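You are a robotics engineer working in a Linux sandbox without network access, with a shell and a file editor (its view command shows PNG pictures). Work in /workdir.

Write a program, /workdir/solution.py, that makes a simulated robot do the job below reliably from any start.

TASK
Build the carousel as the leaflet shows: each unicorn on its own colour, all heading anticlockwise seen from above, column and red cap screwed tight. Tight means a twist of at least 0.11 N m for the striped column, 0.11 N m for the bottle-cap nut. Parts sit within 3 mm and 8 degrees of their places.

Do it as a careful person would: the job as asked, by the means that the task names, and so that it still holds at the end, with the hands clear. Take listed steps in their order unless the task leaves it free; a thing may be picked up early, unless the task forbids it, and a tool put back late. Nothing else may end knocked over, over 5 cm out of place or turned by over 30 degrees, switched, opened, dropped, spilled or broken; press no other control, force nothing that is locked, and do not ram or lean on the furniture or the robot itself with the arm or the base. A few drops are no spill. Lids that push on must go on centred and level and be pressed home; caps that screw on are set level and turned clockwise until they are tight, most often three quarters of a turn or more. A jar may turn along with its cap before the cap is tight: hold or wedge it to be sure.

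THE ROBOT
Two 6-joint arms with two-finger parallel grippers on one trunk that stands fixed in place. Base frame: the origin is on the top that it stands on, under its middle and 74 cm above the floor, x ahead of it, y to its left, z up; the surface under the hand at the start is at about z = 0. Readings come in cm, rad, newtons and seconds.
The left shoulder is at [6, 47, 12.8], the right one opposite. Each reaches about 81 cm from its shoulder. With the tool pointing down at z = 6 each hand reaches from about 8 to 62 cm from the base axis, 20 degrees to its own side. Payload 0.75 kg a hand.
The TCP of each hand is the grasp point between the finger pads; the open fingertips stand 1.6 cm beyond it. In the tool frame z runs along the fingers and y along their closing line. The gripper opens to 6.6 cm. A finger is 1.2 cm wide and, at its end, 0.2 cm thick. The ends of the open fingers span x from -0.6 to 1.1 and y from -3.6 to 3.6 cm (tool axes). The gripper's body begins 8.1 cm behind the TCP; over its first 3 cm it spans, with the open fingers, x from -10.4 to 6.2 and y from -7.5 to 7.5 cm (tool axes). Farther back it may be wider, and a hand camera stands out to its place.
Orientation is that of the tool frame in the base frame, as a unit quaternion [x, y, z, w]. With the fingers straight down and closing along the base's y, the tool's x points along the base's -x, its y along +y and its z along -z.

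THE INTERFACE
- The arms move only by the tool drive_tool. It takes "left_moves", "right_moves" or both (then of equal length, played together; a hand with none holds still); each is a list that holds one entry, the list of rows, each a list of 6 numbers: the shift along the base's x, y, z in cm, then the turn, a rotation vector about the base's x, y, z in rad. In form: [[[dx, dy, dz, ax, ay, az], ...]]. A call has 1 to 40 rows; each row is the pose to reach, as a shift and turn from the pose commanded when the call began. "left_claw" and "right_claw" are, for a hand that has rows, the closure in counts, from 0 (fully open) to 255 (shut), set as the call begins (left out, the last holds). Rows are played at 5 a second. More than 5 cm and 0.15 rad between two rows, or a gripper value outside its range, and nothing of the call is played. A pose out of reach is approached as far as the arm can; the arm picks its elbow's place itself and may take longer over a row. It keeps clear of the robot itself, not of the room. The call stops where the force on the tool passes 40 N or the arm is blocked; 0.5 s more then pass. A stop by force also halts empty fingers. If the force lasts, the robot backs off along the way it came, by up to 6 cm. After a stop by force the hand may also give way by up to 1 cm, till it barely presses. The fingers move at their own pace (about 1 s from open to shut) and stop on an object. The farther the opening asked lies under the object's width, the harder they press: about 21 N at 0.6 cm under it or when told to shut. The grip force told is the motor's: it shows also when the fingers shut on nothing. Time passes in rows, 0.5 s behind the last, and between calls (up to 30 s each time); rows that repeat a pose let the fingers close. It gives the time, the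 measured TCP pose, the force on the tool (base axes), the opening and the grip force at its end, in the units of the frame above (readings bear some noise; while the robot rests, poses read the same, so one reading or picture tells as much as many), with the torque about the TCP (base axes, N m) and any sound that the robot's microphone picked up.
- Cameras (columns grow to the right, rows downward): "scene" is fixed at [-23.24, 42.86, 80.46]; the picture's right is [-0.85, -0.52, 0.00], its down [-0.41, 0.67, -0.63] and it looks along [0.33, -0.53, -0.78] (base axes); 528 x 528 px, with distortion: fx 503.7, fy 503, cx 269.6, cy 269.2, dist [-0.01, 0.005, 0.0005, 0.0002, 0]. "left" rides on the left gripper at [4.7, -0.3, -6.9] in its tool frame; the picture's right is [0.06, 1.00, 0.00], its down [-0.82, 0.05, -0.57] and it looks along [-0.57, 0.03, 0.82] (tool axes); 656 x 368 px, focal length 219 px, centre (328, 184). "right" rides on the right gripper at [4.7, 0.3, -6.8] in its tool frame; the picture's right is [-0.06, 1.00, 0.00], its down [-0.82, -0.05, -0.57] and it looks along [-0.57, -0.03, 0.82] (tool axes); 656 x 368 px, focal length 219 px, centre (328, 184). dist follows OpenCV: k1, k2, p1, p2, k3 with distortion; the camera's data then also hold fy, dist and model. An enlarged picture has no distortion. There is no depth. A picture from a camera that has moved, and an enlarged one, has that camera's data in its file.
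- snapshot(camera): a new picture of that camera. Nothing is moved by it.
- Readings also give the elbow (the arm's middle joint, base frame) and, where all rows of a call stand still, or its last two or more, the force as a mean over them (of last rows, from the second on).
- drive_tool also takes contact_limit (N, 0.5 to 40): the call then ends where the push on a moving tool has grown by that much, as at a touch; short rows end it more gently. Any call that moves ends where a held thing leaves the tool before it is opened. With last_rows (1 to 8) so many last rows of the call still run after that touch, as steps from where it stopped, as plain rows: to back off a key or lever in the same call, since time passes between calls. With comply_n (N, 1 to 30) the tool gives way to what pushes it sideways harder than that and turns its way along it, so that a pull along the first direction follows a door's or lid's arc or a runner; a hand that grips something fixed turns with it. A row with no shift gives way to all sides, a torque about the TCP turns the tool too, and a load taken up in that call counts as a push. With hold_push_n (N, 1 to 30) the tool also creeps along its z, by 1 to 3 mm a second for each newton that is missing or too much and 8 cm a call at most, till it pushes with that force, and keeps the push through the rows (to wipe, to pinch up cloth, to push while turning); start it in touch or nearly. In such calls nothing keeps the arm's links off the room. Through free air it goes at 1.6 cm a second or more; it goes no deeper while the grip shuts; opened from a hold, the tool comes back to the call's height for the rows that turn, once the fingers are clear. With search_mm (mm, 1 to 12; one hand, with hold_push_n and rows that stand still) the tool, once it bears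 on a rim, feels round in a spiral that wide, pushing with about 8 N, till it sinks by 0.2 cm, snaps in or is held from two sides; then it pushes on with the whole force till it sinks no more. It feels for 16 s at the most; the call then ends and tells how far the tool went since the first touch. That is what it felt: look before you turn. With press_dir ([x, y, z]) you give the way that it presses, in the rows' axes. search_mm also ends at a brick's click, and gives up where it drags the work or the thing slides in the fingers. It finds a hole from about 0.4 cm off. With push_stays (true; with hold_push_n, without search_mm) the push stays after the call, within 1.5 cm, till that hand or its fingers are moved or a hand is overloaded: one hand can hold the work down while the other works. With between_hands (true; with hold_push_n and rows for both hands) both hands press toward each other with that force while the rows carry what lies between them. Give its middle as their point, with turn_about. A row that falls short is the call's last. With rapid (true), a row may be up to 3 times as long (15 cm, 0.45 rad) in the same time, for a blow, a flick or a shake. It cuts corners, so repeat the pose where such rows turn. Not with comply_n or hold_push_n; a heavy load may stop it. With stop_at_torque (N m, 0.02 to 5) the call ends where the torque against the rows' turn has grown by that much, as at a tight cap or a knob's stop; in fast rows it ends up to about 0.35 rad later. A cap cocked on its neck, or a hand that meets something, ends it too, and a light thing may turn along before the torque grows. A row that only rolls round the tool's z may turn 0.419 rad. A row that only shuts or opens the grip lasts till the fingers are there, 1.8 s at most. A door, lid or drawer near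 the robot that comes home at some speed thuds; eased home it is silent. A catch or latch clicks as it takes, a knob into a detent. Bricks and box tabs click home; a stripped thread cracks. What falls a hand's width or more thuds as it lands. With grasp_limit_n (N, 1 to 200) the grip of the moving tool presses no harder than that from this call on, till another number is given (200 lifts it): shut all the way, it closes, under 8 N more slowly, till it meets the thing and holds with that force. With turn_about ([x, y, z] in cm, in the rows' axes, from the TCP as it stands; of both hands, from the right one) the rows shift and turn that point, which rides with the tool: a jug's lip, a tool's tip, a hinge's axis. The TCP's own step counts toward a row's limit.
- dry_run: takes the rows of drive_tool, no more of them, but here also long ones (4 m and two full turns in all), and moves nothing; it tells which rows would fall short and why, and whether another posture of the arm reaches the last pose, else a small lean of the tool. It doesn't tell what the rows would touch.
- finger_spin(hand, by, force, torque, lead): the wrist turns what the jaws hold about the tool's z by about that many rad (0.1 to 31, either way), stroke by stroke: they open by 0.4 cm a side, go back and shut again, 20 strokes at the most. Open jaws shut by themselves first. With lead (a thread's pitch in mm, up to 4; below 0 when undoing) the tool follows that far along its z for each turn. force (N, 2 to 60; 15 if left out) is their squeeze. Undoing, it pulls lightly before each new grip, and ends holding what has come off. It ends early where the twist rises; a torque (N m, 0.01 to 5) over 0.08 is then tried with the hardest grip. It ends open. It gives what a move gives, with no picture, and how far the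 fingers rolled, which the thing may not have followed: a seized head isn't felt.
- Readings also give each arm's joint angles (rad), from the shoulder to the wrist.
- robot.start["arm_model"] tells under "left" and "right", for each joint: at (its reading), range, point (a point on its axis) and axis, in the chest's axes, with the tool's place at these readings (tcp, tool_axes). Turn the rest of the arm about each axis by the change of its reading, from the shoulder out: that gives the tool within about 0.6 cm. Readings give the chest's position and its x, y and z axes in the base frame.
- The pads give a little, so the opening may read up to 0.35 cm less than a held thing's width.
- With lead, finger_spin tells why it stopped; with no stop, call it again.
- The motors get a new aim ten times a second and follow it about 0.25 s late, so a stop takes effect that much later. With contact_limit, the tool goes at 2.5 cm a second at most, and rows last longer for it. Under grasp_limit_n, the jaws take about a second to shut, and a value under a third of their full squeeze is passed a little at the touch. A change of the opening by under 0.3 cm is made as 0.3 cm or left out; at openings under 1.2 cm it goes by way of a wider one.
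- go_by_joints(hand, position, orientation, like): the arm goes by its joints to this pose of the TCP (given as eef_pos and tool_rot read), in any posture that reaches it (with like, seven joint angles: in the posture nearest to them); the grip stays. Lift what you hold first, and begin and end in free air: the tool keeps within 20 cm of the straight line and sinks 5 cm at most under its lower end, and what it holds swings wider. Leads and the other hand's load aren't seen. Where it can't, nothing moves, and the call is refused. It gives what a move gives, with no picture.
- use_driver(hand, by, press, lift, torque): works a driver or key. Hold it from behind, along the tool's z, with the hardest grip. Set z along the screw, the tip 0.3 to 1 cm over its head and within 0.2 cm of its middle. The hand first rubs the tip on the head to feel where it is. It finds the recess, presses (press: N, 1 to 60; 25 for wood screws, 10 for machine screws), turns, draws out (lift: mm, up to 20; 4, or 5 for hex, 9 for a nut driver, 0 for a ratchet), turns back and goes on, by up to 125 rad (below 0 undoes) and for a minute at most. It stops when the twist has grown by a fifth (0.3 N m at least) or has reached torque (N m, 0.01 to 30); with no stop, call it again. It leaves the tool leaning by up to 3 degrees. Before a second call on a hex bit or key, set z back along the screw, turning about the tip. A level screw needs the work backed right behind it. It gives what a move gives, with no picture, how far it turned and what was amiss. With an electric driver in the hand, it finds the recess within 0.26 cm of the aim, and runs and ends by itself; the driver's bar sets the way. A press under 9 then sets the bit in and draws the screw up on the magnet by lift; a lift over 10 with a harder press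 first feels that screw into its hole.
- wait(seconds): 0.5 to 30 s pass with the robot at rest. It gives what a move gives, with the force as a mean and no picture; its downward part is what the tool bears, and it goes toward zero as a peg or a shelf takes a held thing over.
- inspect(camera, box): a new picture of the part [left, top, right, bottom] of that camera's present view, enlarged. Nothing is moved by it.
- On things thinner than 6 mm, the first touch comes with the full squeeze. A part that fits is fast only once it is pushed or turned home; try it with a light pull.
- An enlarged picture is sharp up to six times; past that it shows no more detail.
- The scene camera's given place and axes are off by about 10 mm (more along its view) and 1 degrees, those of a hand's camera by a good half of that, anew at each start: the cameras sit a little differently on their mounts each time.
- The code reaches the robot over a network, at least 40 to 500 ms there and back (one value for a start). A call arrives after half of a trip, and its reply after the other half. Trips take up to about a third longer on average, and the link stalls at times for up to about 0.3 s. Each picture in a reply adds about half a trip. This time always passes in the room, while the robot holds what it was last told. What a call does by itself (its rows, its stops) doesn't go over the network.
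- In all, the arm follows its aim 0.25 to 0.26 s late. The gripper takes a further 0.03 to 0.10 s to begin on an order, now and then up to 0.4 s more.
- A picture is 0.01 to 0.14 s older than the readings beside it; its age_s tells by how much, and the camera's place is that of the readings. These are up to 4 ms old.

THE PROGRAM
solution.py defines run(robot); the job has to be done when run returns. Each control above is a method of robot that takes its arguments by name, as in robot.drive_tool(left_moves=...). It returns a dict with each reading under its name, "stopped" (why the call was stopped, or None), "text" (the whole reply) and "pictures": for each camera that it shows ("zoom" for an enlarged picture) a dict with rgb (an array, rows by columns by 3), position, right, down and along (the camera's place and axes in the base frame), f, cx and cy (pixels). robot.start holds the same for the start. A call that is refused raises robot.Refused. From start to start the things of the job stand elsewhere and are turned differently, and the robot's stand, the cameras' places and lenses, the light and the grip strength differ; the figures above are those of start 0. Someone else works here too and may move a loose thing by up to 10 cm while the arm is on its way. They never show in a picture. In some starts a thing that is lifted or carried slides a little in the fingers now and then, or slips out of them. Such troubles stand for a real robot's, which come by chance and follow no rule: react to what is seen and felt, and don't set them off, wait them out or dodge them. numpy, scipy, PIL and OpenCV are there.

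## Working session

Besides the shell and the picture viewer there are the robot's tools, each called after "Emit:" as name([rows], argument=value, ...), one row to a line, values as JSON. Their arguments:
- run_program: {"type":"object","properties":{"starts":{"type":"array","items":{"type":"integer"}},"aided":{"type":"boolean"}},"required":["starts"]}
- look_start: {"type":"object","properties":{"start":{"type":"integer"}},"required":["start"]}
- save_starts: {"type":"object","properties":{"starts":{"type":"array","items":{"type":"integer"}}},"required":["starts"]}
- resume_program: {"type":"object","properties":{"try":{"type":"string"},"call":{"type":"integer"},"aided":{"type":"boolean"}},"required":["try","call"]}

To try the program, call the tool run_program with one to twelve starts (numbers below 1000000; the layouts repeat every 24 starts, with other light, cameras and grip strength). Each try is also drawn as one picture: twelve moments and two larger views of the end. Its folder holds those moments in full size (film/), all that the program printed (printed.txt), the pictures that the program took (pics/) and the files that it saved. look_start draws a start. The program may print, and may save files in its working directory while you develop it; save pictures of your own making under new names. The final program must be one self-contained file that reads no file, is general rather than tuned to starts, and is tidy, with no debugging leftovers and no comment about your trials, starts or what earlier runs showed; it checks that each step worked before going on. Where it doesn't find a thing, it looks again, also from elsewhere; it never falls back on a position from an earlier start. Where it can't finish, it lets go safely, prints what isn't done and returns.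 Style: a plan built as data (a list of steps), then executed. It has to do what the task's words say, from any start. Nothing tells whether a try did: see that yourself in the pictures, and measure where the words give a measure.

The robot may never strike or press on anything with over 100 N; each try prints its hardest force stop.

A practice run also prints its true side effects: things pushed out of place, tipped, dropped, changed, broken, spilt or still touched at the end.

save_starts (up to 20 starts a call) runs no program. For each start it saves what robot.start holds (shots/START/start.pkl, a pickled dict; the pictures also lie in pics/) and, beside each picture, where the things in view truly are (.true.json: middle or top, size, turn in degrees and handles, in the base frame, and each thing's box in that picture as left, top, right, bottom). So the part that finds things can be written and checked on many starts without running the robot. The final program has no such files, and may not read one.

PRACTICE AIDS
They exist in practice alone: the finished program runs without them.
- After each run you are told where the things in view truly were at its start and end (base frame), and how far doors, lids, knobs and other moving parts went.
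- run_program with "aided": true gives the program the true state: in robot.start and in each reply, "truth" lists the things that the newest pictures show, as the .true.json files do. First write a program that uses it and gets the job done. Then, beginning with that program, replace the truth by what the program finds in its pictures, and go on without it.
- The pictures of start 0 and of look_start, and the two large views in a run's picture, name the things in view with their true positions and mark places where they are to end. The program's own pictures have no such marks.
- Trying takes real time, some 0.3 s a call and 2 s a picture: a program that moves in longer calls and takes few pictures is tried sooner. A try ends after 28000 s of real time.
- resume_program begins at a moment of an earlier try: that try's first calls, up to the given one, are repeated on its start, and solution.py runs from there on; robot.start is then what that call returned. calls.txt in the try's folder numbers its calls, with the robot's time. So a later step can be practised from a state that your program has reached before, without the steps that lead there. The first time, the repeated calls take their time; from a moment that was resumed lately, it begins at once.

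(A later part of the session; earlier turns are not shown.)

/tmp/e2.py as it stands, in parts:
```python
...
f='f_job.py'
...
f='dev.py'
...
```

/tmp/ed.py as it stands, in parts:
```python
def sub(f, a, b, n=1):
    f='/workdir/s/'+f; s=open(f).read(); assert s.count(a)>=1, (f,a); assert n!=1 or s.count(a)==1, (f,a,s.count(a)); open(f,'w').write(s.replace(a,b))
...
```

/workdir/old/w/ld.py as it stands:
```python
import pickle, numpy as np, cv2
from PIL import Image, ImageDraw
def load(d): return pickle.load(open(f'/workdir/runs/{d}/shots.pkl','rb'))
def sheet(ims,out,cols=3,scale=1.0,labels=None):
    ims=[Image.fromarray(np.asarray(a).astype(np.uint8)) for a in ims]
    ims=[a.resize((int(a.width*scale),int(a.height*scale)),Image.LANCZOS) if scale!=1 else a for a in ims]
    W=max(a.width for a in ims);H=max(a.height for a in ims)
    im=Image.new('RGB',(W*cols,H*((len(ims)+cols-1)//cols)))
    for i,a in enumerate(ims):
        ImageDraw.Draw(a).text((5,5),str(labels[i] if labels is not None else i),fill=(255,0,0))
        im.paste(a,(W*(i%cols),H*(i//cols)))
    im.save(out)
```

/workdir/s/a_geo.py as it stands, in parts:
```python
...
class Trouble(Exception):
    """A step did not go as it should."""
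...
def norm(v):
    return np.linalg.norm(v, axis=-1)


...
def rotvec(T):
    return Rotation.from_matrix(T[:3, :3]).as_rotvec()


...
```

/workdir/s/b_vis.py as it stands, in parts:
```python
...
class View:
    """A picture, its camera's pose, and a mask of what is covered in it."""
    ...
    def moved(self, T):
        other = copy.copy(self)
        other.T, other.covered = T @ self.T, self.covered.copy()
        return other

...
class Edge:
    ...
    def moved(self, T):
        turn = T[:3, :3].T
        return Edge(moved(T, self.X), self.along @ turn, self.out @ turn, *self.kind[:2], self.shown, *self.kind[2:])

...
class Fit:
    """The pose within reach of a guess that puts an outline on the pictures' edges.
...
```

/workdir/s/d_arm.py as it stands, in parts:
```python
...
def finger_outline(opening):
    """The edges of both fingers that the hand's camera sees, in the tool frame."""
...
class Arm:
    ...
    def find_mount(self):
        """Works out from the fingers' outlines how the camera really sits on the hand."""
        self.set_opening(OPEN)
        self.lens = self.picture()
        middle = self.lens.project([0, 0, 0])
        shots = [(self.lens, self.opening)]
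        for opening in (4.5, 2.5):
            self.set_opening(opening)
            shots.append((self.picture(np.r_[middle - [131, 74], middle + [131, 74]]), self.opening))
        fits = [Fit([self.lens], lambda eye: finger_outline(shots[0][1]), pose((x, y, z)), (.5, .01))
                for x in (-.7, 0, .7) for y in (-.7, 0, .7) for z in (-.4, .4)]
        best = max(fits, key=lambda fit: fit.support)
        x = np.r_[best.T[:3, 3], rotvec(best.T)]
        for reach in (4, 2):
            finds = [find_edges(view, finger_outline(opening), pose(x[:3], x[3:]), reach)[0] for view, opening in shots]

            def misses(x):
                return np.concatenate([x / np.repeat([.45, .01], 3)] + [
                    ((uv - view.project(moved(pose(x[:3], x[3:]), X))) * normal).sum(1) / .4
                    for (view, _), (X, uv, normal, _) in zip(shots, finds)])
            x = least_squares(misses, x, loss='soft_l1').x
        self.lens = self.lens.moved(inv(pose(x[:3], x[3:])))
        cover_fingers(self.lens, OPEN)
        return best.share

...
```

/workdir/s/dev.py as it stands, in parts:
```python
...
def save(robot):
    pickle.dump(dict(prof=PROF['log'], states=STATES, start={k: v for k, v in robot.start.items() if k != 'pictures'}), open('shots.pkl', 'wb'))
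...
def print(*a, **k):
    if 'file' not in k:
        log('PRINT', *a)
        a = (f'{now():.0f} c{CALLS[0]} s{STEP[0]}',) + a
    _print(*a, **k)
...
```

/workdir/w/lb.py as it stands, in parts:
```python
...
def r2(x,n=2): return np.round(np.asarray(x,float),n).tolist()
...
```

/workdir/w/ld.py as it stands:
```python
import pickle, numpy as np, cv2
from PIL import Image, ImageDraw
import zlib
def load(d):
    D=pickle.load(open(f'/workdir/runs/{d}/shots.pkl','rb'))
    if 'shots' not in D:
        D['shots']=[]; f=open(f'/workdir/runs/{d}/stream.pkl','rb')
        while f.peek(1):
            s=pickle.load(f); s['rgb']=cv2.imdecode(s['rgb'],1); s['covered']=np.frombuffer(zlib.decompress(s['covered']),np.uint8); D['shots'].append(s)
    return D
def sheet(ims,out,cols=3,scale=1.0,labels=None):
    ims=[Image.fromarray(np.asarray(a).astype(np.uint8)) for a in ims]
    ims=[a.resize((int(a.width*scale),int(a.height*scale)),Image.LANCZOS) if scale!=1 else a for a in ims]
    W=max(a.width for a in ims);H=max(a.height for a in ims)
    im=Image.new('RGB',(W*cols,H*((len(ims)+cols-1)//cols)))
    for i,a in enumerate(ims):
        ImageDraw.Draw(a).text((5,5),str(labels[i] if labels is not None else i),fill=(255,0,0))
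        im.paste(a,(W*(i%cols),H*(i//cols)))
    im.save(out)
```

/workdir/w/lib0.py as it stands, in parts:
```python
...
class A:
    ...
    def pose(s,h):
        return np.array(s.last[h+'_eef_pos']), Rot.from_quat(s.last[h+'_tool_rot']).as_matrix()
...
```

```bash
cd /workdir; sed -n 1,300p s/f_job.py
```

```text
# ---------------------------------------------------------------- taking and placing

TIGHT = .11  # N m
PUSH = 15  # N; the hand leans down while it screws, so that the base does not turn along


class Job(Cell):
    """The moves that build the carousel."""

    def __init__(self, robot):
        super().__init__(robot)
        self.part, self.origin = None, None  # the part at hand, and where it was taken from
        self.watcher = None  # the arm that watches it
        self.misses = []  # the parts and tool poses with which taking has just failed

    def seat(self, part):
        """Where the part belongs."""
        if part in self.unicorns:
            return self.deck.T @ self.deck.slot(part.colour)
        return self.base.T @ pose(part.level * UP)

    def entry(self, part):
        """How far above its seat the part begins to engage."""
        if part in self.unicorns:
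            return SLOT_TOP - .4
        return (7.6 if part.level < 7.6 else self.column.level + 12.4) - part.level

    def height(self, part):
        """How far the part is above its seat."""
        return part.place[2] - self.seat(part)[2, 3]

    def stoop(self, part):
        """How far a unicorn leans forward in its slot, at the tip of its horn."""
        return part.size * rotvec(inv(self.seat(part)) @ part.T)[1]

    def marks(self, part):
        """The parts of the carousel by which the seat of this one is found."""
        if part in self.unicorns:
            return [self.deck]
        return {self.column: [self.base, self.deck], self.canopy: [self.deck, self.column],
                self.cap: [self.canopy, self.column]}.get(part, [self.base])

    # ------------------------------------------------------------ choosing

    def settings(self, arm, part, grip):
        """The part's poses at its seat that the hand can serve with this grip, best first, each after its mark."""
        room, seat, choices = self.gauge(arm, part.width + 1.2, [part], False), self.seat(part), []
        for T in [seat] if part.flat else [seat @ yawed(yaw) for yaw in range(0, 360, 15)]:
            tool = T @ inv(grip)
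            q = arm.solve(raised(tool, self.entry(part) + 1.5))
            if q is not None and arm.solve(tool, q) is not None and room(tool) > .2:
                choices.append((arm.ease(q) + min(room(tool), 2), T))
        return sorted(choices, key=lambda choice: -choice[0])

    def missed(self, T):
        """How often taking a part has just failed at about this tool pose."""
        return sum(norm(gap_to(T, miss) / np.repeat([3, .4], 3)) < 1 for _, miss in self.misses)

    def choose_grasp(self, arm, part):
        """The best tool pose for taking the part, in the part's frame, after a mark for how good it is."""
        room, choices, setting = self.gauge(arm, part.width + 1.6, [part], False), [], {}
        for grasp in part.grasps():
            T = part.T @ grasp
            gap = min(room(T), room(raised(T, 3)))
            q = arm.solve(T) if gap > .15 else None
            if q is not None and arm.solve(raised(T, 7), q) is not None:
                kind = tuple(np.round((grasp[:3, :3] if part.flat else grasp[2, :3]).ravel(), 2))
                if kind not in setting:
                    setting[kind] = max([mark for mark, _ in self.settings(arm, part, inv(grasp))], default=-20)
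                mark = 2 * min(gap, 1.5) + arm.ease(q) + setting[kind] - (180 - tilt_of(T)) / 60 - self.missed(T)
                choices.append((mark, grasp))
        return next(((mark, grasp) for mark, grasp in sorted(choices, key=lambda choice: -choice[0])
                     if mark > -9 and arm.clears_itself(part.T @ grasp)), (-9, None))

    def choose(self, parts):
        """The mark, hand, part and grasp with which one of these parts is best brought to its seat."""
        choices = [(mark - 3 * ramp(norm(part.place - arm.shoulder), 35, 65), arm, part, grasp)
                   for arm in self.arms for part in parts if norm(part.place - arm.shoulder) < 70
                   for mark, grasp in [self.choose_grasp(arm, part)] if mark > -9]
        return max(choices, key=lambda choice: choice[0], default=(-9, None, None, None))

    # ------------------------------------------------------------ seeing closely

    def refit(self, arm, part, reach=.7):
        """Looks at a part that should be near where it is believed to be."""
        view, outline = self.look(arm, part.frame(reach + .5)), self.outline([part], part.T)
        slack = .8 * reach, part.wobble if part in self.built else part.slack
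        for ways in ((0 * UP, .6 * UP, -.6 * UP, *ring(4) * .8), ring(10) * 1.4):
            fit = best_fit([view], outline, [shifted(part.T, reach * way) for way in ways], slack, reach, .7)
            if fit.share > .25 + reach / 5 and fit.support > 12:
                part.T = part.upright(fit.T) if part.thread and part in self.built else fit.T
                return
        raise Trouble(f'the {part.name} is not where it was')

    def fit_load(self, arm, views):
        """Finds the load's pose in views that are given in the tool frame. It may have slipped between the pads.

        A flat one can be all but hidden in both views, and is then taken to sit as it did."""
        part, pad = arm.load, pose((.35, 0, 1))
        part.T, grip = arm.tool @ arm.grip, part.squared(arm.grip) if part.flat else arm.grip
        starts = [pad @ pose(turn=(0, tip, 0)) @ inv(pad) @ grip for tip in np.radians([0, -8, 8, -18, 18, -30, 30])]
        starts += [shifted(grip, way) for way in ((-.7, 0, 0), (.7, 0, 0), (0, 0, .7), (0, 0, -.7), (0, 0, 1.4))]
        starts[1:1] = [grip @ yawed(turn) for turn in (-7, 7, -15, 15, -25, 25) if part is self.deck]
        fit = best_fit(views, self.outline([part], part.T), starts, part.play, .6, .6)
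        if fit.share > .35:
            arm.grip = fit.T
        elif not part.flat:
            raise Trouble(f'the {part.name} is not in the hand as it should be')
        part.T = arm.tool @ arm.grip

    def check_load(self, arm):
        """Sees with the hand's own camera how a round load sits in the fingers."""
        if not arm.load.flat:
            self.fit_load(arm, [self.look(arm, arm.load.frame(1)).moved(inv(arm.tool))])

    def watch(self, arm, points, mark, across, elevations):
        """Puts a hand where its camera sees these points and the mark, if it can along the line across."""
        middle, choices, scene = points.mean(0), [], moved(mark.T, mark.skin)
        for yaw in arm.heading(middle) + np.arange(-105, 106, 15):
            for elevation in elevations:
                for distance in (19, 23, 27):
                    poses = [arm.aimed(middle, yaw, elevation, distance, off) for off in (15, 30, 42)]
                    eye = moved(poses[0], arm.lens.T[:3, 3])
                    hidden = np.any([part.hides(moved(inv(part.T), points), moved(inv(part.T), eye), .12)
                                     for part in self.known()], axis=0).mean()
                    merit = (min(abs(bearing(yaw) @ across), .9) - 3 * hidden - distance / 50
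                             - abs(elevation - elevations[0]) / 100)
                    choices += [(merit - k / 20 + arm.lens.sees(arm.lens.project(moved(inv(T), scene))).mean(), T)
                                for k, T in enumerate(poses)]
        for T in self.free(arm, (T for _, T in sorted(choices, key=lambda choice: -choice[0])), 3):
            return self.travel(arm, T, opening=OPEN)
        raise Trouble(f'the {arm.side} hand finds no place to watch from')

    def watch_load(self, arm, across):
        """Puts the other hand where it sees the place at which the load goes on."""
        part = arm.load
        below = np.outer([-5.5, -5] if part.broad else [-1.6, -1, -.5, 0], UP)
        self.watch(self.other(arm), moved(raised(self.seat(part), self.entry(part) + 1.5), below), self.marks(part)[0],
                   across, (22, 14, 30))

    def register(self, view, parts, at):
        """The move that takes these parts of the carousel to where the view shows them, or None."""
        rock = .04 if parts == [self.deck] else .012
        slack = (.5, (rock, rock, .03 if self.deck in parts else .001))
        starts = [shifted(at, view.T[:3, :3] @ way) for way in (0 * UP, *ring(4) * .7)]
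        starts += [self.deck.T @ yawed(turn) @ inv(self.deck.T) @ at for turn in (-7, 7, -14, 14) if self.deck in parts]
        fit = best_fit([view], self.outline(parts, at), starts, slack, .7, .66)
        return fit.T @ inv(at) if fit.share > .5 and fit.support > 20 else None

    def measure(self, arm):
        """Sees from two sides how the held part stands to its seat. A broad one blocks its own hand's view."""
        part, marks, watcher, views = arm.load, self.marks(arm.load), self.other(arm), []
        for n, seer in enumerate((watcher if part.broad else arm, watcher)):
            if n and part.broad:
                self.watch_load(arm, unit(np.cross(UP, part.place - moved(watcher.tool, watcher.lens.T[:3, 3]))))
            view = self.look(seer, np.r_[marks[0].frame(.3), part.frame(.5)])
            move = self.register(view, marks, raised(self.seat(part), self.entry(part)))
            if move is None and seer is watcher:
                raise Trouble('the carousel is not where it was')
            if move is not None and seer is arm:
                self.put(self.base, move @ self.base.T)
                move = pose()
            if move is not None:
                views.append(view.moved(inv(move @ arm.tool)))
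        self.fit_load(arm, views)

    def fit_seated(self, watcher, part, height):
        """Looks at a part that should sit that much above its seat. Gives the fit, and how far off that place it is."""
        marks = self.marks(part)
        points = [moved(each.T, each.skin[::len(each.skin) // 12]) for each in [part] + marks[:part is self.canopy]]
        self.watch(watcher, np.concatenate(points), marks[0], part.T[:3, 1], (25, 35, 15))
        view = self.look(watcher, np.r_[marks[0].frame(.5), part.frame(.5)])
        move = self.register(view, marks, part.T)
        if move is None:
            raise Trouble('the carousel is not where it was')
        self.put(self.base, move @ self.base.T)
        seat = part.T = raised(self.seat(part), height) @ yawed(0 if part.flat else yaw_of(inv(self.base.T) @ part.T))
        slack = (.07, .07, .5), (.05, .05, part.slack[2] / 5)
        fit = best_fit([view], self.outline([part], seat), [raised(seat, z) for z in (0, .4, .9, 1.5)], slack, .4, .65)
        return fit, gap_to(seat, fit.T)

    def check_seat(self, watcher, part, height=0.):
        """Sees that a part that was let go sits at its seat, or that much above it. In doubt both hands have a look."""
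        fits = []
        for arm in (watcher, self.other(watcher)):
            self.rest(self.other(arm))
            fit, miss = self.fit_seated(arm, part, height)
            if fit.share > .4 and abs(miss[2]) < .22 and norm(miss[3:5]) < .12:
                return
            fits.append(fit)
        fit = max(fits, key=lambda fit: fit.share)
        if fit.share > .4:
            part.T = fit.T
        if fit.share <= .4 or not part.thread:
            self.built.remove(part)
        raise Trouble(f'the {part.name} does not sit in its place')

    def leaning(self, parts):
        """Looks how these unicorns stand in their slots. Gives those that lean forward."""
        arm, middle, views = self.watcher, self.deck.place + 3 * UP, []
        self.rest(self.other(arm))
        ways = [(arm.heading(middle) + arm.sign * turn, 52, 24) for turn in (-35, 15)]
        for view in self.views_of(arm, middle, 8.5, ways):
            move = self.register(view, [self.deck], self.deck.T)
            views += [] if move is None else [view.moved(inv(move))]
        for part in parts:
            seat = part.T = self.seat(part)
            starts = [seat @ pose(turn=(aside, forward, 0)) for forward in (0, .07) for aside in (0, -.08, .08)]
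            fit = best_fit(views, self.outline([part], seat), starts, (.06, (.06, .06, .02)), .3, .85)
            part.T = fit.T if fit.share > .4 else seat
        return [part for part in parts if self.stoop(part) > .22]

    # ------------------------------------------------------------ moves

    def close(self, arm, part):
        """Shuts the fingers on the part."""
        arm.set_opening(0)
        if not arm.holds(part):
            raise Trouble(f'the fingers missed the {part.name}')
        arm.load, arm.grip, part.held = part, part.squared(inv(arm.tool) @ part.T), True
        part.T = arm.tool @ arm.grip

    def take(self, arm, part, grasp):
        """Brings the fingers round the part, looking at it on the way, and shuts them."""
        self.rest(self.other(arm))
        self.misses.append((part, part.T @ grasp))
        was, top, room = part.place, part.clearance(grasp), self.gauge(arm, part.width + 1.6, [part], False)
        above = raised(part.T @ grasp, top + .5)
        lookouts = [raised(above @ pose((0, y, 0)), more) for more in (1.5, 4.5, 0) for y in part.asides]
        lookouts = (T for T in lookouts if all(room(between(T, above, share)) > .5 for share in np.arange(0, 1, .2)))
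        self.travel(arm, next(self.free(arm, lookouts, 1), above), opening=OPEN)
        self.refit(arm, part)
        arm.set_opening(part.width + 1.6)
        arm.slide(raised(part.T @ grasp, top + .5), 1.5)
        arm.settle(raised(part.T @ grasp, 2), .25)
        self.refit(arm, part, .4)
        arm.settle(part.T @ grasp, .15)
        self.close(arm, part)
        self.misses.clear()
        for other in self.unicorns if part.flat and part not in self.built else ():  # their board may have slid
            if other is not part and other not in self.built:
                other.T = shifted(other.T, (part.place - was) * [.7, .7, 0])

    def pick(self, arm, part, grasp):
        """Takes the part and draws it straight up out of whatever it stands in."""
        self.take(arm, part, grasp)
        self.origin = part.T
        arm.play(arm.way_to(raised(arm.tool, 2), pace=.5) + arm.way_to(raised(arm.tool, 5), pace=1.2)[2:])
        self.check_load(arm)

    def let_go(self, arm):
        part, arm.load = arm.load, None
        part.held = False
        arm.set_opening(part.width + 1.6)

    def release(self, arm):
        """Lets go and draws the fingers clear of the part."""
        above = moved(arm.load.T, arm.load.skin)[:, 2].max() - arm.tool[2, 3] + TIP
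        self.let_go(arm)
        self.rise(arm, np.clip(above, 2.5, 3.5))

    def rise(self, arm, height):
        """Goes straight up, as far as the arm reaches."""
        paths = (arm.straight(arm.q, raised(arm.tool, share * height), 1.2) for share in (1, .6, .3))
        arm.play(next(filter(None, paths), [arm.q]))

    def bring(self, arm):
        """Carries the load over its seat, and the other hand to where it can watch. Gives the load's turn there."""
        part, watcher = arm.load, self.other(arm)
        self.rest(watcher)
        settings = self.settings(arm, part, arm.grip)
        if not settings:
            raise Trouble(f'the {arm.side} hand cannot bring the {part.name} to its place')
        turn, hover = inv(self.seat(part)) @ settings[0][1], raised(settings[0][1], self.entry(part) + 1.5)
        self.travel(arm, hover @ inv(arm.grip))
        self.check_load(arm)
        arm.settle(raised(hover, -.5) @ inv(arm.grip), .4)
        self.watch_load(arm, bearing(watcher.heading(part.place) + 45) if part.broad else arm.tool[:3, 1])
        return turn

    def line_up(self, arm, turn):
        """Brings the load close and straight above its seat."""
        part = arm.load
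        for _ in range(5):
            self.measure(arm)
            goal = raised(self.seat(part) @ turn, self.entry(part) + .6)
            miss = gap_to(part.T, goal)
            arm.settle(goal @ inv(arm.grip), .13)
            if norm(miss[:2]) < .3 and norm(miss[3:5]) < .035 and abs(miss[2]) < .6:
                return
        raise Trouble(f'the {part.name} cannot be lined up')

    def press_to(self, arm, seat, height, enough):
        """Tells whether the load has got down far enough, after a push to that height if it had not."""
        if self.height(arm.load) > enough - .15:
            arm.slide(raised(seat, height) @ inv(arm.grip), .4)
        return self.height(arm.load) < enough
```

```bash
cd /workdir; sed -n 300,560p s/f_job.py; cat s/g_plan.py
```

```text
    def gets_home(self, arm, seat):
        """Whether the load, once it has engaged, gets as far as it goes without being screwed."""
        part, deck = arm.load, self.deck
        if not part.flat:
            return part.thread > 0 or self.press_to(arm, seat, -.1, .3) or self.press_to(arm, seat, -.4, .6)
        move = self.register(self.look(arm, deck.frame(.3)), [deck], deck.T)
        if move is not None:  # the deck rocks under the hand, and rights itself afterwards
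            self.put(deck, shifted(deck.T, (moved(move, deck.place) - deck.place) * [1, 1, 0]) @ yawed(yaw_of(move)))
        return norm(gap_to(self.seat(part), part.T)[:2]) < .5 and self.height(part) < .8

    def insert(self, arm, turn):
        """Lowers the load onto its stud or into its slot. If it lands on the rim, it is lifted and lined up anew."""
        part = arm.load
        entry = self.entry(part)
        for _ in range(5):
            self.line_up(arm, turn)
            seat = self.seat(part) @ turn
            arm.play(arm.way_to(*(seat @ pose((0, y, entry + z)) @ inv(arm.grip) for y, z in part.feel), pace=.24))
            if self.press_to(arm, seat, entry + part.feel[-1][1] - .4, entry - part.bite) and self.gets_home(arm, seat):
                return
            arm.slide(raised(seat, entry + 1) @ inv(arm.grip), .5)
        raise Trouble(f'the {part.name} does not go on')

    def deck_marks(self, waiting):
        """How well one of the waiting unicorns could be served, for each turn of the deck."""
        deck, marks = self.deck.T, {}
        for angle in range(-90, 91, 15):
            self.put(self.deck, deck @ yawed(angle))
            marks[angle] = self.choose(waiting)[0] - abs(angle) / 150
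        self.put(self.deck, deck)
        return marks

    def best_turn(self, arm, hold, marks):
        """The best turn that a hand holding a unicorn at this tool pose can give the deck: mark, angle and path."""
        room, deck, best = self.gauge(arm, 2, self.built + self.unicorns, False), self.deck.T, (-99, 0, [])
        for way in (-1, 1):
            q, path = None, []
            for angle in way * np.arange(0, 95, 5):
                T = deck @ yawed(angle) @ inv(deck) @ hold
                q = arm.solve(T, q)
                if q is None or room(T) < min(.4, .6 * room(hold)) or arm.solve(raised(T, 4), q) is None:
                    break
                path.append(q)
                if angle in marks:
                    best = max(best, (marks[angle] + arm.ease(q) / 3, angle, list(path)), key=lambda choice: choice[0])
        return best

    def turn_deck(self, arm, marks):
        """Turns the deck by the unicorn in the hand, so that the slot of one that is waiting gets easy to serve."""
        self.rest(self.other(arm))
        _, angle, path = self.best_turn(arm, raised(arm.tool, -.3 - self.height(arm.load)), marks)
        if angle:
            arm.play(path)
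            self.put(self.deck, self.deck.T @ yawed(angle))

    def set_aside(self, waiting, least):
        """Sets a part aside, if that gets the mark for serving one of these above the least. Tells whether it did."""
        for other in self.known(*self.built, *self.unicorns, *self.fixtures, *waiting):
            was, other.T = other.T, None
            (mark, _, freed, _), other.T = self.choose(waiting), was
            _, arm, _, grasp = self.choose([other]) if mark > least else (0, None, None, None)
            if arm is not None:
                spots = [T @ yawed(yaw) for T in self.bare_spot(arm, other, freed) for yaw in range(0, 360, 45)]
                room = self.gauge(arm, other.width + 1.6, [other], False)
                for T in spots:
                    if room(T @ grasp) > 1.5 and arm.solve(T @ grasp) is not None:
                        self.pick(arm, other, grasp)
                        self.origin = raised(T, -.1)
                        self.set_down(arm)
                        return True
        return False

    def bring_slot_round(self, waiting, least):
        """Turns the deck by a unicorn on it, if that gets the mark for serving a waiting one above the least."""
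        marks = self.deck_marks(waiting)
        choices = [(self.best_turn(arm, T, marks)[0] - self.missed(T) - ramp(norm(T[:3, 3] - arm.shoulder), 40, 60),
                    arm, part, grasp)
                   for part in self.built if part.flat for arm in self.arms for grasp in part.grasps()
                   for T in [part.T @ grasp] if self.gauge(arm, 2, [part], False)(T) > .55]
        mark, arm, part, grasp = max(choices, key=lambda choice: choice[0], default=(-9, None, None, None))
        if mark > least:
            self.take(arm, part, grasp)
            self.turn_deck(arm, marks)
            self.release(arm)
            part.T = self.seat(part)
            self.rest(arm)
            self.locate(arm)

    def nudge(self, part, more):
        """Tips a unicorn back onto its foot by its horn, and that much more."""
        choices = [(arm.ease(q) + min(room(T), 1.5), arm, prod) for arm in self.arms
                   for room in [self.gauge(arm, 0, [part], False)] for prod in part.prods() for T in [part.T @ prod]
                   for q in [arm.solve(raised(T, 4))] if q is not None and room(T) > .5]
        if not choices:
            raise Trouble(f'no hand can get at the {part.name}')
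        _, arm, prod = max(choices, key=lambda choice: choice[0])
        before, beyond = shifted(prod, (.7, 0, 0)), shifted(prod, (-self.stoop(part) - more, 0, 0))
        self.rest(self.other(arm))
        self.travel(arm, raised(part.T @ before, 4), opening=0)
        self.refit(arm, part)
        arm.settle(part.T @ before, .25)
        arm.slide(part.T @ beyond, .15)
        arm.play(arm.way_to(part.T @ before, raised(part.T @ before, 3), pace=.5))
        arm.set_opening(OPEN)
        self.watcher = arm

    def regrip(self, arm, part):
        """Takes a part that sits on its thread anew, with the wrist turned back."""
        self.let_go(arm)
        arm.wind_back()
        part.T = pose(part.upright(part.T)[:3, 3])
        self.refit(arm, part, .8)
        arm.settle(part.T @ part.grasp(yaw_of(arm.tool @ hand_pose((0, 0, 0), 0))), .17)
        self.close(arm, part)
        T = part.T
        self.put(self.base, yawed(yaw_of(self.base.T), part.place * [1, 1, 0]))
        part.T = T

    def take_to_screw(self, part):
        """Takes a part that sits on its thread from straight above, with the hand that reaches best."""
        choices = [(arm.ease(q * [1, 1, 1, 1, 1, 0]) - arm.clockwise * q[5] / 10, arm, grasp) for arm in self.arms
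                   for grasp in map(part.grasp, range(0, 360, 10))
                   for q in [arm.solve(raised(part.T @ grasp, part.clearance(grasp) + .5))]
                   if q is not None and abs(q[5]) < ROLL]
        if not choices:
            raise Trouble(f'no hand can turn the {part.name}')
        _, arm, grasp = max(choices, key=lambda choice: choice[0])
        self.take(arm, part, grasp)
        return arm

    def set_down(self, arm):
        """Puts the load back where it was taken from."""
        part = arm.load
        self.travel(arm, raised(self.origin, 3) @ inv(arm.grip))
        arm.settle(raised(self.origin, 2) @ inv(arm.grip))
        arm.slide(self.origin @ inv(arm.grip), .3)
        self.release(arm)
        part.T = self.origin

    # ------------------------------------------------------------ steps

    def holder(self):
        return next((arm for arm in self.arms if arm.load), None)

    def put_on(self, parts):
        """Takes the best placed of these parts to its seat, or goes on with that."""
        if self.part not in self.built:
            waiting, arm = [part for part in parts if part not in self.built], self.holder()
            if arm is None:
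                choice = self.choose(waiting)
                if choice[0] < 0:
                    if not self.set_aside(waiting, choice[0] + 1.5) and waiting[0].flat:
                        self.bring_slot_round(waiting, choice[0] + 1.5)
                    choice = self.choose(waiting)
                _, arm, self.part, grasp = choice
                if arm is None:
                    self.part = waiting[0]
                    raise Trouble(f'no hand can get at the {self.part.name}')
                self.pick(arm, self.part, grasp)
            turn = self.bring(arm)
            self.insert(arm, turn)
            self.built.append(self.part)
            if len(waiting) > 1:
                self.turn_deck(arm, self.deck_marks([part for part in waiting if part is not self.part]))
                if self.height(self.part) > .9:
                    self.built.pop()
                    raise Trouble(f'the {self.part.name} came out of its slot')
            if self.part is not self.column:
                self.release(arm)
                self.part.T = raised(self.seat(self.part) @ turn, self.part.thread)
                self.rest(arm)
            self.watcher = self.other(arm)
        if not self.holder():
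            self.check_seat(self.watcher, self.part, self.part.thread)

    def screw(self, parts):
        """Screws a part down, stroke by stroke, and tightens it."""
        part = self.part = parts[0]
        if part not in self.built:
            self.put_on(parts)
        arm = self.holder() or self.take_to_screw(part)
        self.rest(self.other(arm))
        for stroke in range(16):
            push = PUSH + np.clip(2 * (stroke - 5), 0, 7)
            seated = arm.spin(part.place * [1, 1, 0], push)
            self.regrip(arm, part)
            if seated and arm.wring(part.place * [1, 1, 0], push, TIGHT + .09) > TIGHT + .07:
                self.release(arm)
                self.rest(arm)
                part.T = self.seat(part)
                self.locate(self.other(arm))
                return self.check_seat(self.other(arm), part)
        raise Trouble(f'the {part.name} does not get tight')

    def straighten(self, parts):
        """Sets unicorns upright that lean forward in their slots, which takes their middles off their places."""
        leaning = self.leaning(parts)
        for more in (0, .15, .3):
            for part in leaning:
                with suppress(Trouble):
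                    self.nudge(part, more)
            leaning = leaning and self.leaning(parts)
        for part in leaning:
            print(f'The {part.name} still leans in its slot.')

    def clear_up(self, _):
        for arm in self.arms:
            self.rest(arm)

    def get_clear(self):
        """Frees both hands and takes them to rest. A part that is carried stays in the hand."""
        for arm in self.arms:
            arm.anchor()
            if arm.load and (arm.load in self.built or not arm.holds(arm.load)):
                self.let_go(arm)
            elif not arm.load and arm.opening < 3.2:
                arm.set_opening(arm.opening + 1.6)
            if self.gauge(arm, arm.opening)(arm.tool) < 2.5:
                self.rise(arm, 6)
        for arm in sorted(self.arms, key=lambda arm: -arm.tool[2, 3] if not arm.load else 0):
            self.rest(arm)

    def recover(self):
        """After a mishap: gets clear, and looks where the carousel and the parts at hand are now."""
        self.get_clear()
        if self.holder() and self.holder().load is not self.part:
            self.set_down(self.holder())
            self.get_clear()
        parts = [part for part in self.parts if part is self.part or part in dict(self.misses)]
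        if parts:
            free = [arm for arm in self.arms if not arm.load]
            arm = min(free, key=lambda arm: norm(parts[0].place - arm.shoulder))
            self.locate(arm)
            for part in parts:
                if part.flat and part in self.built:
                    part.T = self.seat(part)
                elif part not in self.built and not part.held:
                    with suppress(Trouble):
                        self.find_again(arm, part)

    def give_up(self):
        """Lets go of everything without a drop."""
        try:
            self.get_clear()
            if self.holder():
                self.set_down(self.holder())
                self.get_clear()
        except Trouble as trouble:
            print(f'The hands could not be cleared: {trouble}.')


# ---------------------------------------------------------------- the plan

UNICORNS = [f'{colour} unicorn' for colour in COLOURS]
ATTEMPTS = 5

# What is to be done, the step that does it, and the parts that it is about.
PLAN = [('finding the base', Job.calibrate, []),
        ('finding the parts', Job.survey, ['deck', 'canopy', 'column', *UNICORNS, 'cap', 'spacer']),
        ('spacer on the stud', Job.put_on, ['spacer']),
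        ('deck on the spacer', Job.put_on, ['deck']),
        ('column on the stud', Job.put_on, ['column']),
        ('column screwed tight', Job.screw, ['column']),
        *[(f'{nth} unicorn on its colour', Job.put_on, UNICORNS)
          for nth in ('first', 'second', 'third', 'fourth', 'fifth')],
        ('unicorns upright', Job.straighten, UNICORNS),
        ('canopy on the column', Job.put_on, ['canopy']),
        ('cap on the stud', Job.put_on, ['cap']),
        ('cap screwed tight', Job.screw, ['cap']),
        ('hands clear', Job.clear_up, [])]


def carry_out(job, step, names):
    """Does one step, again after each mishap. Tells whether it worked."""
    job.part = None
    for attempt in range(ATTEMPTS):
        try:
            if attempt:
                job.recover()
            step(job, [part for part in job.parts if part.name in names])
            return True
        except Trouble as trouble:
            print(f'Trouble: {trouble}.')
    return False


def run(robot):
    job = Job(robot)
    for n, (_, step, names) in enumerate(PLAN):
        if not carry_out(job, step, names):
            job.give_up()
            print('Not done:', '; '.join(goal for goal, _, _ in PLAN[n:]))
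            return
    print('The carousel is built.')
```

```bash
cd /workdir/w; cat > t31.py <<'EOF'
from lb import *
import json, time, re
from PIL import Image
seen={}
for d in sorted(glob.glob('/workdir/runs/*_start*')):
    if os.path.exists(d+'/pics/000_right.json') and os.path.exists(d+'/shots.pkl'):
        calls=open(d+'/calls.txt').readline()
        seen.setdefault(d.split('start')[-1],d)
print(len(seen))
out=[]
for k,d in seen.items():
    try: st=pickle.load(open(d+'/shots.pkl','rb'))['start']
    except Exception as e: continue
    if st['time']>1: continue
    for side in ('left','right'):
        p=json.load(open(f'{d}/pics/000_{side}.json')); p['rgb']=np.array(Image.open(f'{d}/pics/000_{side}.png').convert('RGB'))
        v=View(p).moved(inv(pose(st[side+'_eef_pos'],Rotation.from_quat(st[side+'_tool_rot']).as_matrix())))
        fits=[Fit([v],lambda e:finger_outline(6.6),pose(v.T[:3,:3]@[x,y,z]),(.5,.01)) for z in (0,-.8,.8,-1.6,1.6,-2.4,2.4) for x in (-.7,0,.7) for y in (-.7,0,.7)]
        fits.sort(key=lambda f:-f.merit); b=fits[0]
        other=[f for f in fits if norm(f.T[:3,3]-b.T[:3,3])>.5]
        n=sum(norm(f.T[:3,3]-b.T[:3,3])<.15 for f in fits)
        off=v.T[:3,:3].T@b.T[:3,3]
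        out.append((*off,*np.degrees(rotvec(b.T)),b.share,b.merit,other[0].merit,n))
        if b.share<.9 or norm(off)>1.5 or n<3: print(k,side,r2(out[-1]))
o=np.array(out); np.save('mounts.npy',o); print(len(o)); print(r2(o.mean(0))); print(r2(o.std(0))); print(r2(o.min(0))); print(r2(o.max(0)))
EOF
time python t31.py
```

```text
48
85 left [0.09, 0.2, 1.65, -0.06, -0.39, -0.06, 1.0, 113.36, 38.22, 13.0]
97 left [0.84, 0.32, 0.51, 0.14, -0.08, -0.14, 0.86, 95.72, 56.02, 5.0]
111 left [-0.24, 0.07, 1.66, 0.17, -0.12, 0.05, 0.99, 111.19, 38.3, 11.0]
121 left [0.01, -0.42, -0.78, 0.15, -0.49, 0.28, 0.69, 70.84, 63.79, 5.0]
128 right [0.06, 0.77, 1.95, -0.07, 0.39, 0.22, 1.0, 115.57, 30.44, 7.0]
96
[0.03, 0.13, 0.2, 0.03, 0.03, 0.01, 0.99, 130.46, 60.75, 8.39]
[0.34, 0.33, 0.68, 0.25, 0.27, 0.34, 0.04, 12.78, 13.85, 2.12]
[-0.89, -0.67, -1.09, -0.47, -0.79, -0.8, 0.69, 70.84, 25.07, 3.0]
[0.84, 1.26, 1.95, 0.59, 0.64, 1.02, 1.0, 151.41, 102.46, 13.0]
real	1m15.787s
user	1m15.248s
sys	0m0.165s
```

```bash
cd /workdir; for d in runs/05[3578]_* runs/062_*; do echo -n "$(basename $d) "; grep adjust $d/log.txt | tail -1 | cut -d' ' -f4-; done
```

```text
053_start48 [0.7, 1.0, 1.7, 2.4, 0.5, 0.8, 0.2, 1.7, 1.4, 4.3, 1.6, 0.4]
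053_start49 [1.1, 0.6, 1.2, 1.1, 4.3, 1.4, 0.6, 1.0, 0.7, 1.5, 1.5, 0.7]
053_start50 [0.9, 0.5, 2.2, 1.1, 1.4, 4.1, 2.8, 0.6, 1.0, 1.1, 1.2, 1.0, 1.3, 2.9, 2.3, 0.7]
053_start51 [0.7, 0.4, 1.3, 1.4, 2.7, 0.4, 1.0, 0.7, 0.9, 1.6, 4.9, 1.8]
053_start52 [0.8, 0.9, 0.9, 1.7, 0.5, 2.6, 3.6, 5.2, 1.5, 4.2, 1.5, 5.5]
053_start53 053_start54 [0.4, 0.8, 1.4, 1.7, 0.8, 0.8, 0.7, 1.2, 1.6, 1.1, 3.7, 2.0]
053_start55 [0.9, 0.9, 1.1, 1.2, 3.0, 2.1, 0.8, 0.7, 1.5, 1.1, 1.4, 4.6]
053_start56 [1.9, 0.8, 1.4, 1.6, 1.2, 1.2, 0.8, 0.8, 1.7, 1.8, 2.6, 1.6]
053_start57 [1.3, 0.9, 1.6, 2.0, 4.3, 1.6, 0.5, 0.8, 0.7, 1.0, 0.6, 0.8]
053_start58 [1.1, 0.9, 1.7, 0.9, 2.3, 1.5, 0.6, 0.9, 1.0, 2.0, 0.5, 1.6]
053_start59 [0.7, 0.4, 1.4, 1.5, 0.6, 0.9, 0.6, 1.4, 1.3, 1.6, 2.3, 2.4]
055_start84 [0.4, 1.2, 1.5, 1.1, 2.0, 3.5, 1.3, 0.9, 0.8, 2.7, 1.3, 2.7]
055_start85 [0.9, 1.0, 1.2, 1.0, 1.8, 0.7, 1.0, 0.5, 0.9, 1.5, 2.0, 2.6]
055_start86 [1.0, 0.9, 0.6, 1.0, 0.8, 0.7, 1.1, 1.2, 1.0, 0.8, 2.8, 1.5]
055_start87 [1.1, 0.9, 1.6, 1.6, 1.7, 3.6, 0.7, 0.6, 0.6, 0.9, 1.2, 0.3]
055_start88 [0.8, 0.6, 0.8, 1.6, 0.2, 1.0, 0.8, 0.9, 1.4, 1.6, 1.5, 0.8]
055_start89 [0.4, 0.6, 0.8, 0.7, 1.6, 0.8, 0.8, 0.4, 1.7, 1.9, 1.4, 1.9]
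055_start90 [0.8, 0.8, 0.4, 1.7, 2.0, 0.5, 1.3, 0.6, 1.3, 1.2, 3.5, 1.9]
055_start91 [0.7, 0.7, 1.1, 1.5, 0.6, 0.5, 0.5, 1.8, 0.8, 2.6, 1.5, 0.7]
055_start92 [0.4, 1.1, 1.3, 1.2, 2.1, 0.7, 0.9, 0.9, 1.5, 1.0, 3.0, 1.9]
055_start93 [1.1, 0.8, 1.2, 2.4, 0.4, 0.8, 0.6, 1.1, 1.3, 2.2, 2.2, 1.0]
055_start94 [0.5, 0.6, 0.8, 2.5, 0.9, 1.2, 1.7, 1.4, 1.4, 1.6, 2.7, 1.9]
055_start95 [0.6, 0.4, 1.7, 1.2, 2.6, 0.5, 1.1, 1.5, 1.3, 2.8, 4.4, 1.2]
057_start100 [0.4, 0.2, 1.2, 0.8, 2.0, 1.4, 1.1, 0.7, 2.2, 1.6, 1.3, 2.2]
057_start101 [1.2, 0.8, 1.2, 1.9, 3.5, 1.0, 0.5, 0.6, 1.6, 1.6, 1.6, 2.0]
057_start102 [0.6, 1.0, 1.2, 2.0, 0.7, 0.9, 1.1, 1.6, 1.0, 2.1, 3.3, 1.9]
057_start103 [1.4, 0.9, 2.1, 1.0, 3.6, 1.7, 0.5, 1.0, 1.1, 1.3, 2.0, 4.8]
057_start104 [9.1, 1.4, 1.5, 1.6, 1.5, 1.3, 1.6, 1.9, 0.9, 2.1, 1.6, 2.8]
057_start105 [0.8, 0.7, 1.2, 1.3, 2.1, 1.0, 0.7, 0.8, 1.1, 1.5, 1.9, 1.9]
057_start106 [1.3, 0.9, 0.7, 0.9, 5.7, 1.4, 0.6, 0.8, 0.9, 1.4, 1.1, 1.2]
057_start119 [0.8, 0.4, 1.6, 1.5, 1.6, 2.1, 0.8, 1.1, 1.1, 1.6, 1.9, 3.6]
057_start96 [0.8, 0.7, 1.0, 1.4, 0.3, 0.9, 0.4, 1.5, 1.4, 5.3, 1.3, 0.7]
057_start97 [0.6, 0.4, 0.8, 0.8, 1.3, 2.0, 1.5, 0.8, 1.1, 0.7, 1.6, 1.2]
057_start98 [1.1, 1.2, 3.1, 0.8, 2.4, 2.2, 3.3, 1.3, 0.9, 1.0, 1.4, 1.3, 1.2, 3.1, 3.2, 1.3]
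057_start99 [0.8, 0.9, 1.0, 0.6, 1.9, 0.4, 1.1, 0.7, 1.2, 1.7, 2.0, 2.1]
058_start107 [0.6, 0.8, 1.8, 2.8, 0.9, 1.3, 1.3, 1.4, 1.2, 2.7, 2.6, 2.2]
058_start108 [0.5, 0.7, 1.6, 2.0, 1.3, 3.9, 1.6, 0.9, 0.7, 0.8, 1.1, 1.5]
058_start109 [0.8, 0.8, 1.1, 1.3, 1.4, 0.6, 1.5, 0.8, 1.7, 1.6, 2.2, 2.5]
058_start110 [0.8, 1.4, 2.1, 0.9, 1.6, 0.7, 0.6, 0.8, 1.2, 1.0, 0.7, 2.2]
058_start111 [1.0, 0.6, 1.7, 1.3, 3.3, 2.2, 0.8, 0.4, 0.8, 1.2, 3.2, 0.6]
058_start112 [0.7, 1.9, 1.6, 0.8, 1.2, 0.6, 0.8, 0.8, 1.3, 0.8, 2.1, 1.4]
058_start113 [0.6, 0.8, 1.4, 5.1, 2.0, 0.6, 0.8, 0.6, 1.5, 1.7, 1.0, 2.1]
058_start114 [0.4, 0.6, 1.0, 1.2, 2.5, 1.1, 0.9, 0.8, 1.4, 0.9, 2.2, 1.7]
058_start115 [0.4, 0.5, 1.1, 2.1, 1.0, 1.3, 0.7, 1.4, 1.2, 2.9, 1.8, 0.7]
058_start116 [0.5, 1.0, 1.6, 0.7, 2.0, 0.7, 0.9, 0.9, 1.2, 1.3, 1.8, 1.6]
058_start117 [0.7, 0.9, 1.1, 1.6, 0.4, 0.9, 0.9, 1.1, 1.2, 2.2, 1.8, 0.8]
058_start118 [0.2, 0.9, 0.7, 2.5, 0.8, 1.2, 2.0, 2.4, 1.1, 2.7, 1.4, 2.6]
062_start120 [0.7, 0.5, 1.1, 1.3, 0.5, 0.6, 0.1, 1.5, 1.4, 3.1, 1.0, 0.5]
062_start121 [1.1, 0.6, 1.2, 1.7, 4.2, 3.2, 0.8, 1.2, 0.7, 1.7, 3.1, 1.0]
062_start122 [0.9, 0.6, 1.4, 0.8, 0.9, 2.1, 1.9, 0.6, 1.2, 0.5, 1.4, 1.0, 1.4, 4.1, 1.3, 0.7]
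062_start123 [0.6, 0.7, 0.9, 0.4, 1.9, 0.9, 1.4, 1.4, 2.1, 2.4, 2.0, 3.2]
062_start124 [0.6, 0.5, 1.2, 1.6, 0.7, 1.5, 1.5, 3.3, 1.6, 2.8, 2.1, 2.9]
062_start125 [0.8, 0.4, 2.4, 0.9, 1.5, 2.0, 1.0, 0.5, 0.6, 1.7, 1.5, 2.3]
062_start126 [0.6, 1.1, 2.1, 3.8, 1.1, 0.8, 1.5, 1.9, 1.3, 2.3, 2.1, 1.8]
062_start127 [0.9, 1.1, 1.9, 0.9, 5.8, 2.4, 0.7, 1.2, 1.0, 1.6, 2.3, 2.2]
062_start128 [8.8, 1.3, 1.3, 2.2, 1.8, 6.2, 7.4, 11.5, 3.8, 14.9, 14.3, 15.6]
062_start129 [0.8, 0.7, 1.5, 3.2, 1.8, 0.7, 1.2, 0.8, 1.9, 0.7, 0.8, 3.1]
062_start130 [0.7, 1.0, 3.1, 1.2, 4.4, 2.1, 1.0, 0.6, 0.6, 0.7, 0.6, 0.4]
062_start143 [1.5, 0.8, 1.4, 1.9, 2.6, 3.5, 1.0, 0.9, 1.6, 1.2, 0.8, 2.4]
```

```bash
cd /workdir; cat /tmp/ed.py; cat > /tmp/e1.py <<'EOF'
exec(open('/tmp/ed.py').read())
sub('d_arm.py', """        fits = [Fit([self.lens], lambda eye: finger_outline(shots[0][1]), pose((x, y, z)), (.5, .01))
                for x in (-.7, 0, .7) for y in (-.7, 0, .7) for z in (-.4, .4)]
        best = max(fits, key=lambda fit: fit.support)
""", """        across, along = np.linspace(-1.4, 1.4, 5), np.linspace(-2.4, 2.4, 7)
        guesses = [pose(self.lens.T[:3, :3] @ (x, y, z)) for x in across for y in across for z in along]
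        fits = [Fit([self.lens], lambda eye: finger_outline(shots[0][1]), guess, (.5, .01)) for guess in guesses]
        best = max(fits, key=lambda fit: fit.merit)
        if best.share < .6:
            raise Trouble(f'the {self.side} camera does not make out the fingers')
""")
sub('d_arm.py', "np.repeat([.45, .01], 3)", "np.repeat([.6, .01], 3)")
EOF
python /tmp/e1.py; grep -n "Trouble" runs/062_start1{24,30}/log.txt; grep -n -B14 -A3 "slipped" runs/062_start124/log.txt | cut -c1-220 | head -80
```

```text
def sub(f, a, b, n=1):
    f='/workdir/s/'+f; s=open(f).read(); assert s.count(a)>=1, (f,a); assert n!=1 or s.count(a)==1, (f,a,s.count(a)); open(f,'w').write(s.replace(a,b))
def swap(f, start, end, new):
    f='/workdir/s/'+f; s=open(f).read(); assert s.count(start)==1, (f,start,s.count(start)); i=s.index(start); j=s.index(end,i+len(start)); open(f,'w').write(s[:i]+new+s[j:])
runs/062_start124/log.txt:65:242 c104 PRINT Trouble: the deck slipped out of the right hand.
runs/062_start124/log.txt:76:274 c123 PRINT Trouble: the deck slipped out of the right hand.
runs/062_start124/log.txt:332:962 c458 PRINT Trouble: the left hand does not get to its place.
runs/062_start130/log.txt:337:941 c456 PRINT Trouble: the left hand does not get to its place.
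50-210 c86 insert [0.01, 0.04, -0.04] [-0.0, -0.2, -30.3] F [2.6, -7.6, 0.8] M [0.21, 0.12, 0.03] open 2.48
51-223 c90 watch [16.8, -14.0, 10.3] [0.17, 0.54, -0.82]
52-223 c91 register True 1x[#27 sh 0.78 sup 76 d [0.25, -0.2, 0.0] [-0.1, -0.3, 0.0]]
53-223 c91 fit_seated 0.82 [-0.03, 0.01, -0.05] [0.5, -0.3, 0.0]
54-223 c91 check_seat spacer 1x[#27 sh 0.82 sup 53 d [-0.03, 0.01, -0.05] [0.5, -0.3, 0.0]] [20.66, -2.06, 3.03] yaw -30.0 tilt [-0.3, 0.1]  base 
55-223 c91 == deck on the spacer
56-223 c92 choose 4.1 right deck
57-226 c94 refit deck 1x[#28 sh 0.98 sup 390 d [0.5, -0.3, 0.25] [0.3, -2.2, 0.3]]
58-232 c97 settle n1 [-0.0, 0.12, 0.08] [0.1, 0.1, 0.1]
59-232 c98 refit deck 1x[#29 sh 0.95 sup 318 d [0.04, -0.0, -0.01] [-0.0, -0.1, -0.1]]
60-234 c99 settle n1 [-0.03, 0.05, 0.09] [0.3, -0.0, -0.0]
61-236 c100 take right deck grip [0.38, -0.0, 2.54] [-0.0, 0.0, -1.0] F [1.1, -1.3, 0.1] M [0.32, 0.06, -0.01] open 2.57
62-238 c102 check_load 1x[#30 sh 0.93 sup 254 d [-0.02, -0.0, 0.0] [0.1, -0.0, 0.4]] part [5.75, -22.08, 5.36] yaw -84.0 tilt [-0.3, 0.4] 
63-241 c103 STOPPED right ['put_on', 'bring', 'travel', 'play', 'command'] stopped in row 7 (right hand): the held thing left the tool; the commanded pose is now the measured one F [1.8, 7.6, 3.9] M [-0.38, -0.01, 0.0] o
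64:242 c104 travel FAILED the deck slipped out of the right hand 
65:242 c104 PRINT Trouble: the deck slipped out of the right hand.
66-242 c104 == recover
67-254 c111 search base 1 [0.84, 0.74] [20.29, -2.0, 0.02] yaw 0.0 tilt [-0.2, 0.0] 
68-256 c113 search deck 1 [0.92, 0.71] [9.76, -13.17, 0.3] yaw -78.9 tilt [-0.4, 3.0] 
69-256 c113 choose 4.0 right deck
70-260 c115 refit deck 1x[#33 sh 0.95 sup 343 d [0.06, -0.15, 0.01] [-0.4, 0.0, -0.2]]
71-265 c118 settle n1 [0.0, 0.07, 0.11] [0.4, 0.0, 0.0]
72-265 c119 refit deck 1x[#34 sh 0.95 sup 319 d [0.01, 0.06, 0.01] [0.2, -0.0, -0.1]]
73-267 c120 settle n1 [0.03, -0.01, 0.17] [0.1, 0.0, 0.2]
74-270 c121 take right deck grip [0.3, 0.0, 2.62] [0.0, 0.0, -1.0] F [1.1, 4.9, 3.0] M [-0.46, 0.02, -0.03] open 2.66
75-273 c122 STOPPED right ['carry_out', 'put_on', 'pick', 'play', 'command'] stopped in row 11 (right hand): the held thing left the tool; the commanded pose is now the measured one F [-0.2, -5.6, -2.1] M [0.36, -0.13, 0
76:274 c123 PRINT Trouble: the deck slipped out of the right hand.
77-274 c123 == recover
78-285 c130 search base 1 [0.86, 0.74] [20.31, -2.0, -0.0] yaw 0.0 tilt [-0.3, -0.0] 
79-288 c132 search deck 1 [0.92, 0.71] [9.92, -13.34, 0.33] yaw -81.6 tilt [-0.3, 3.1] 
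```

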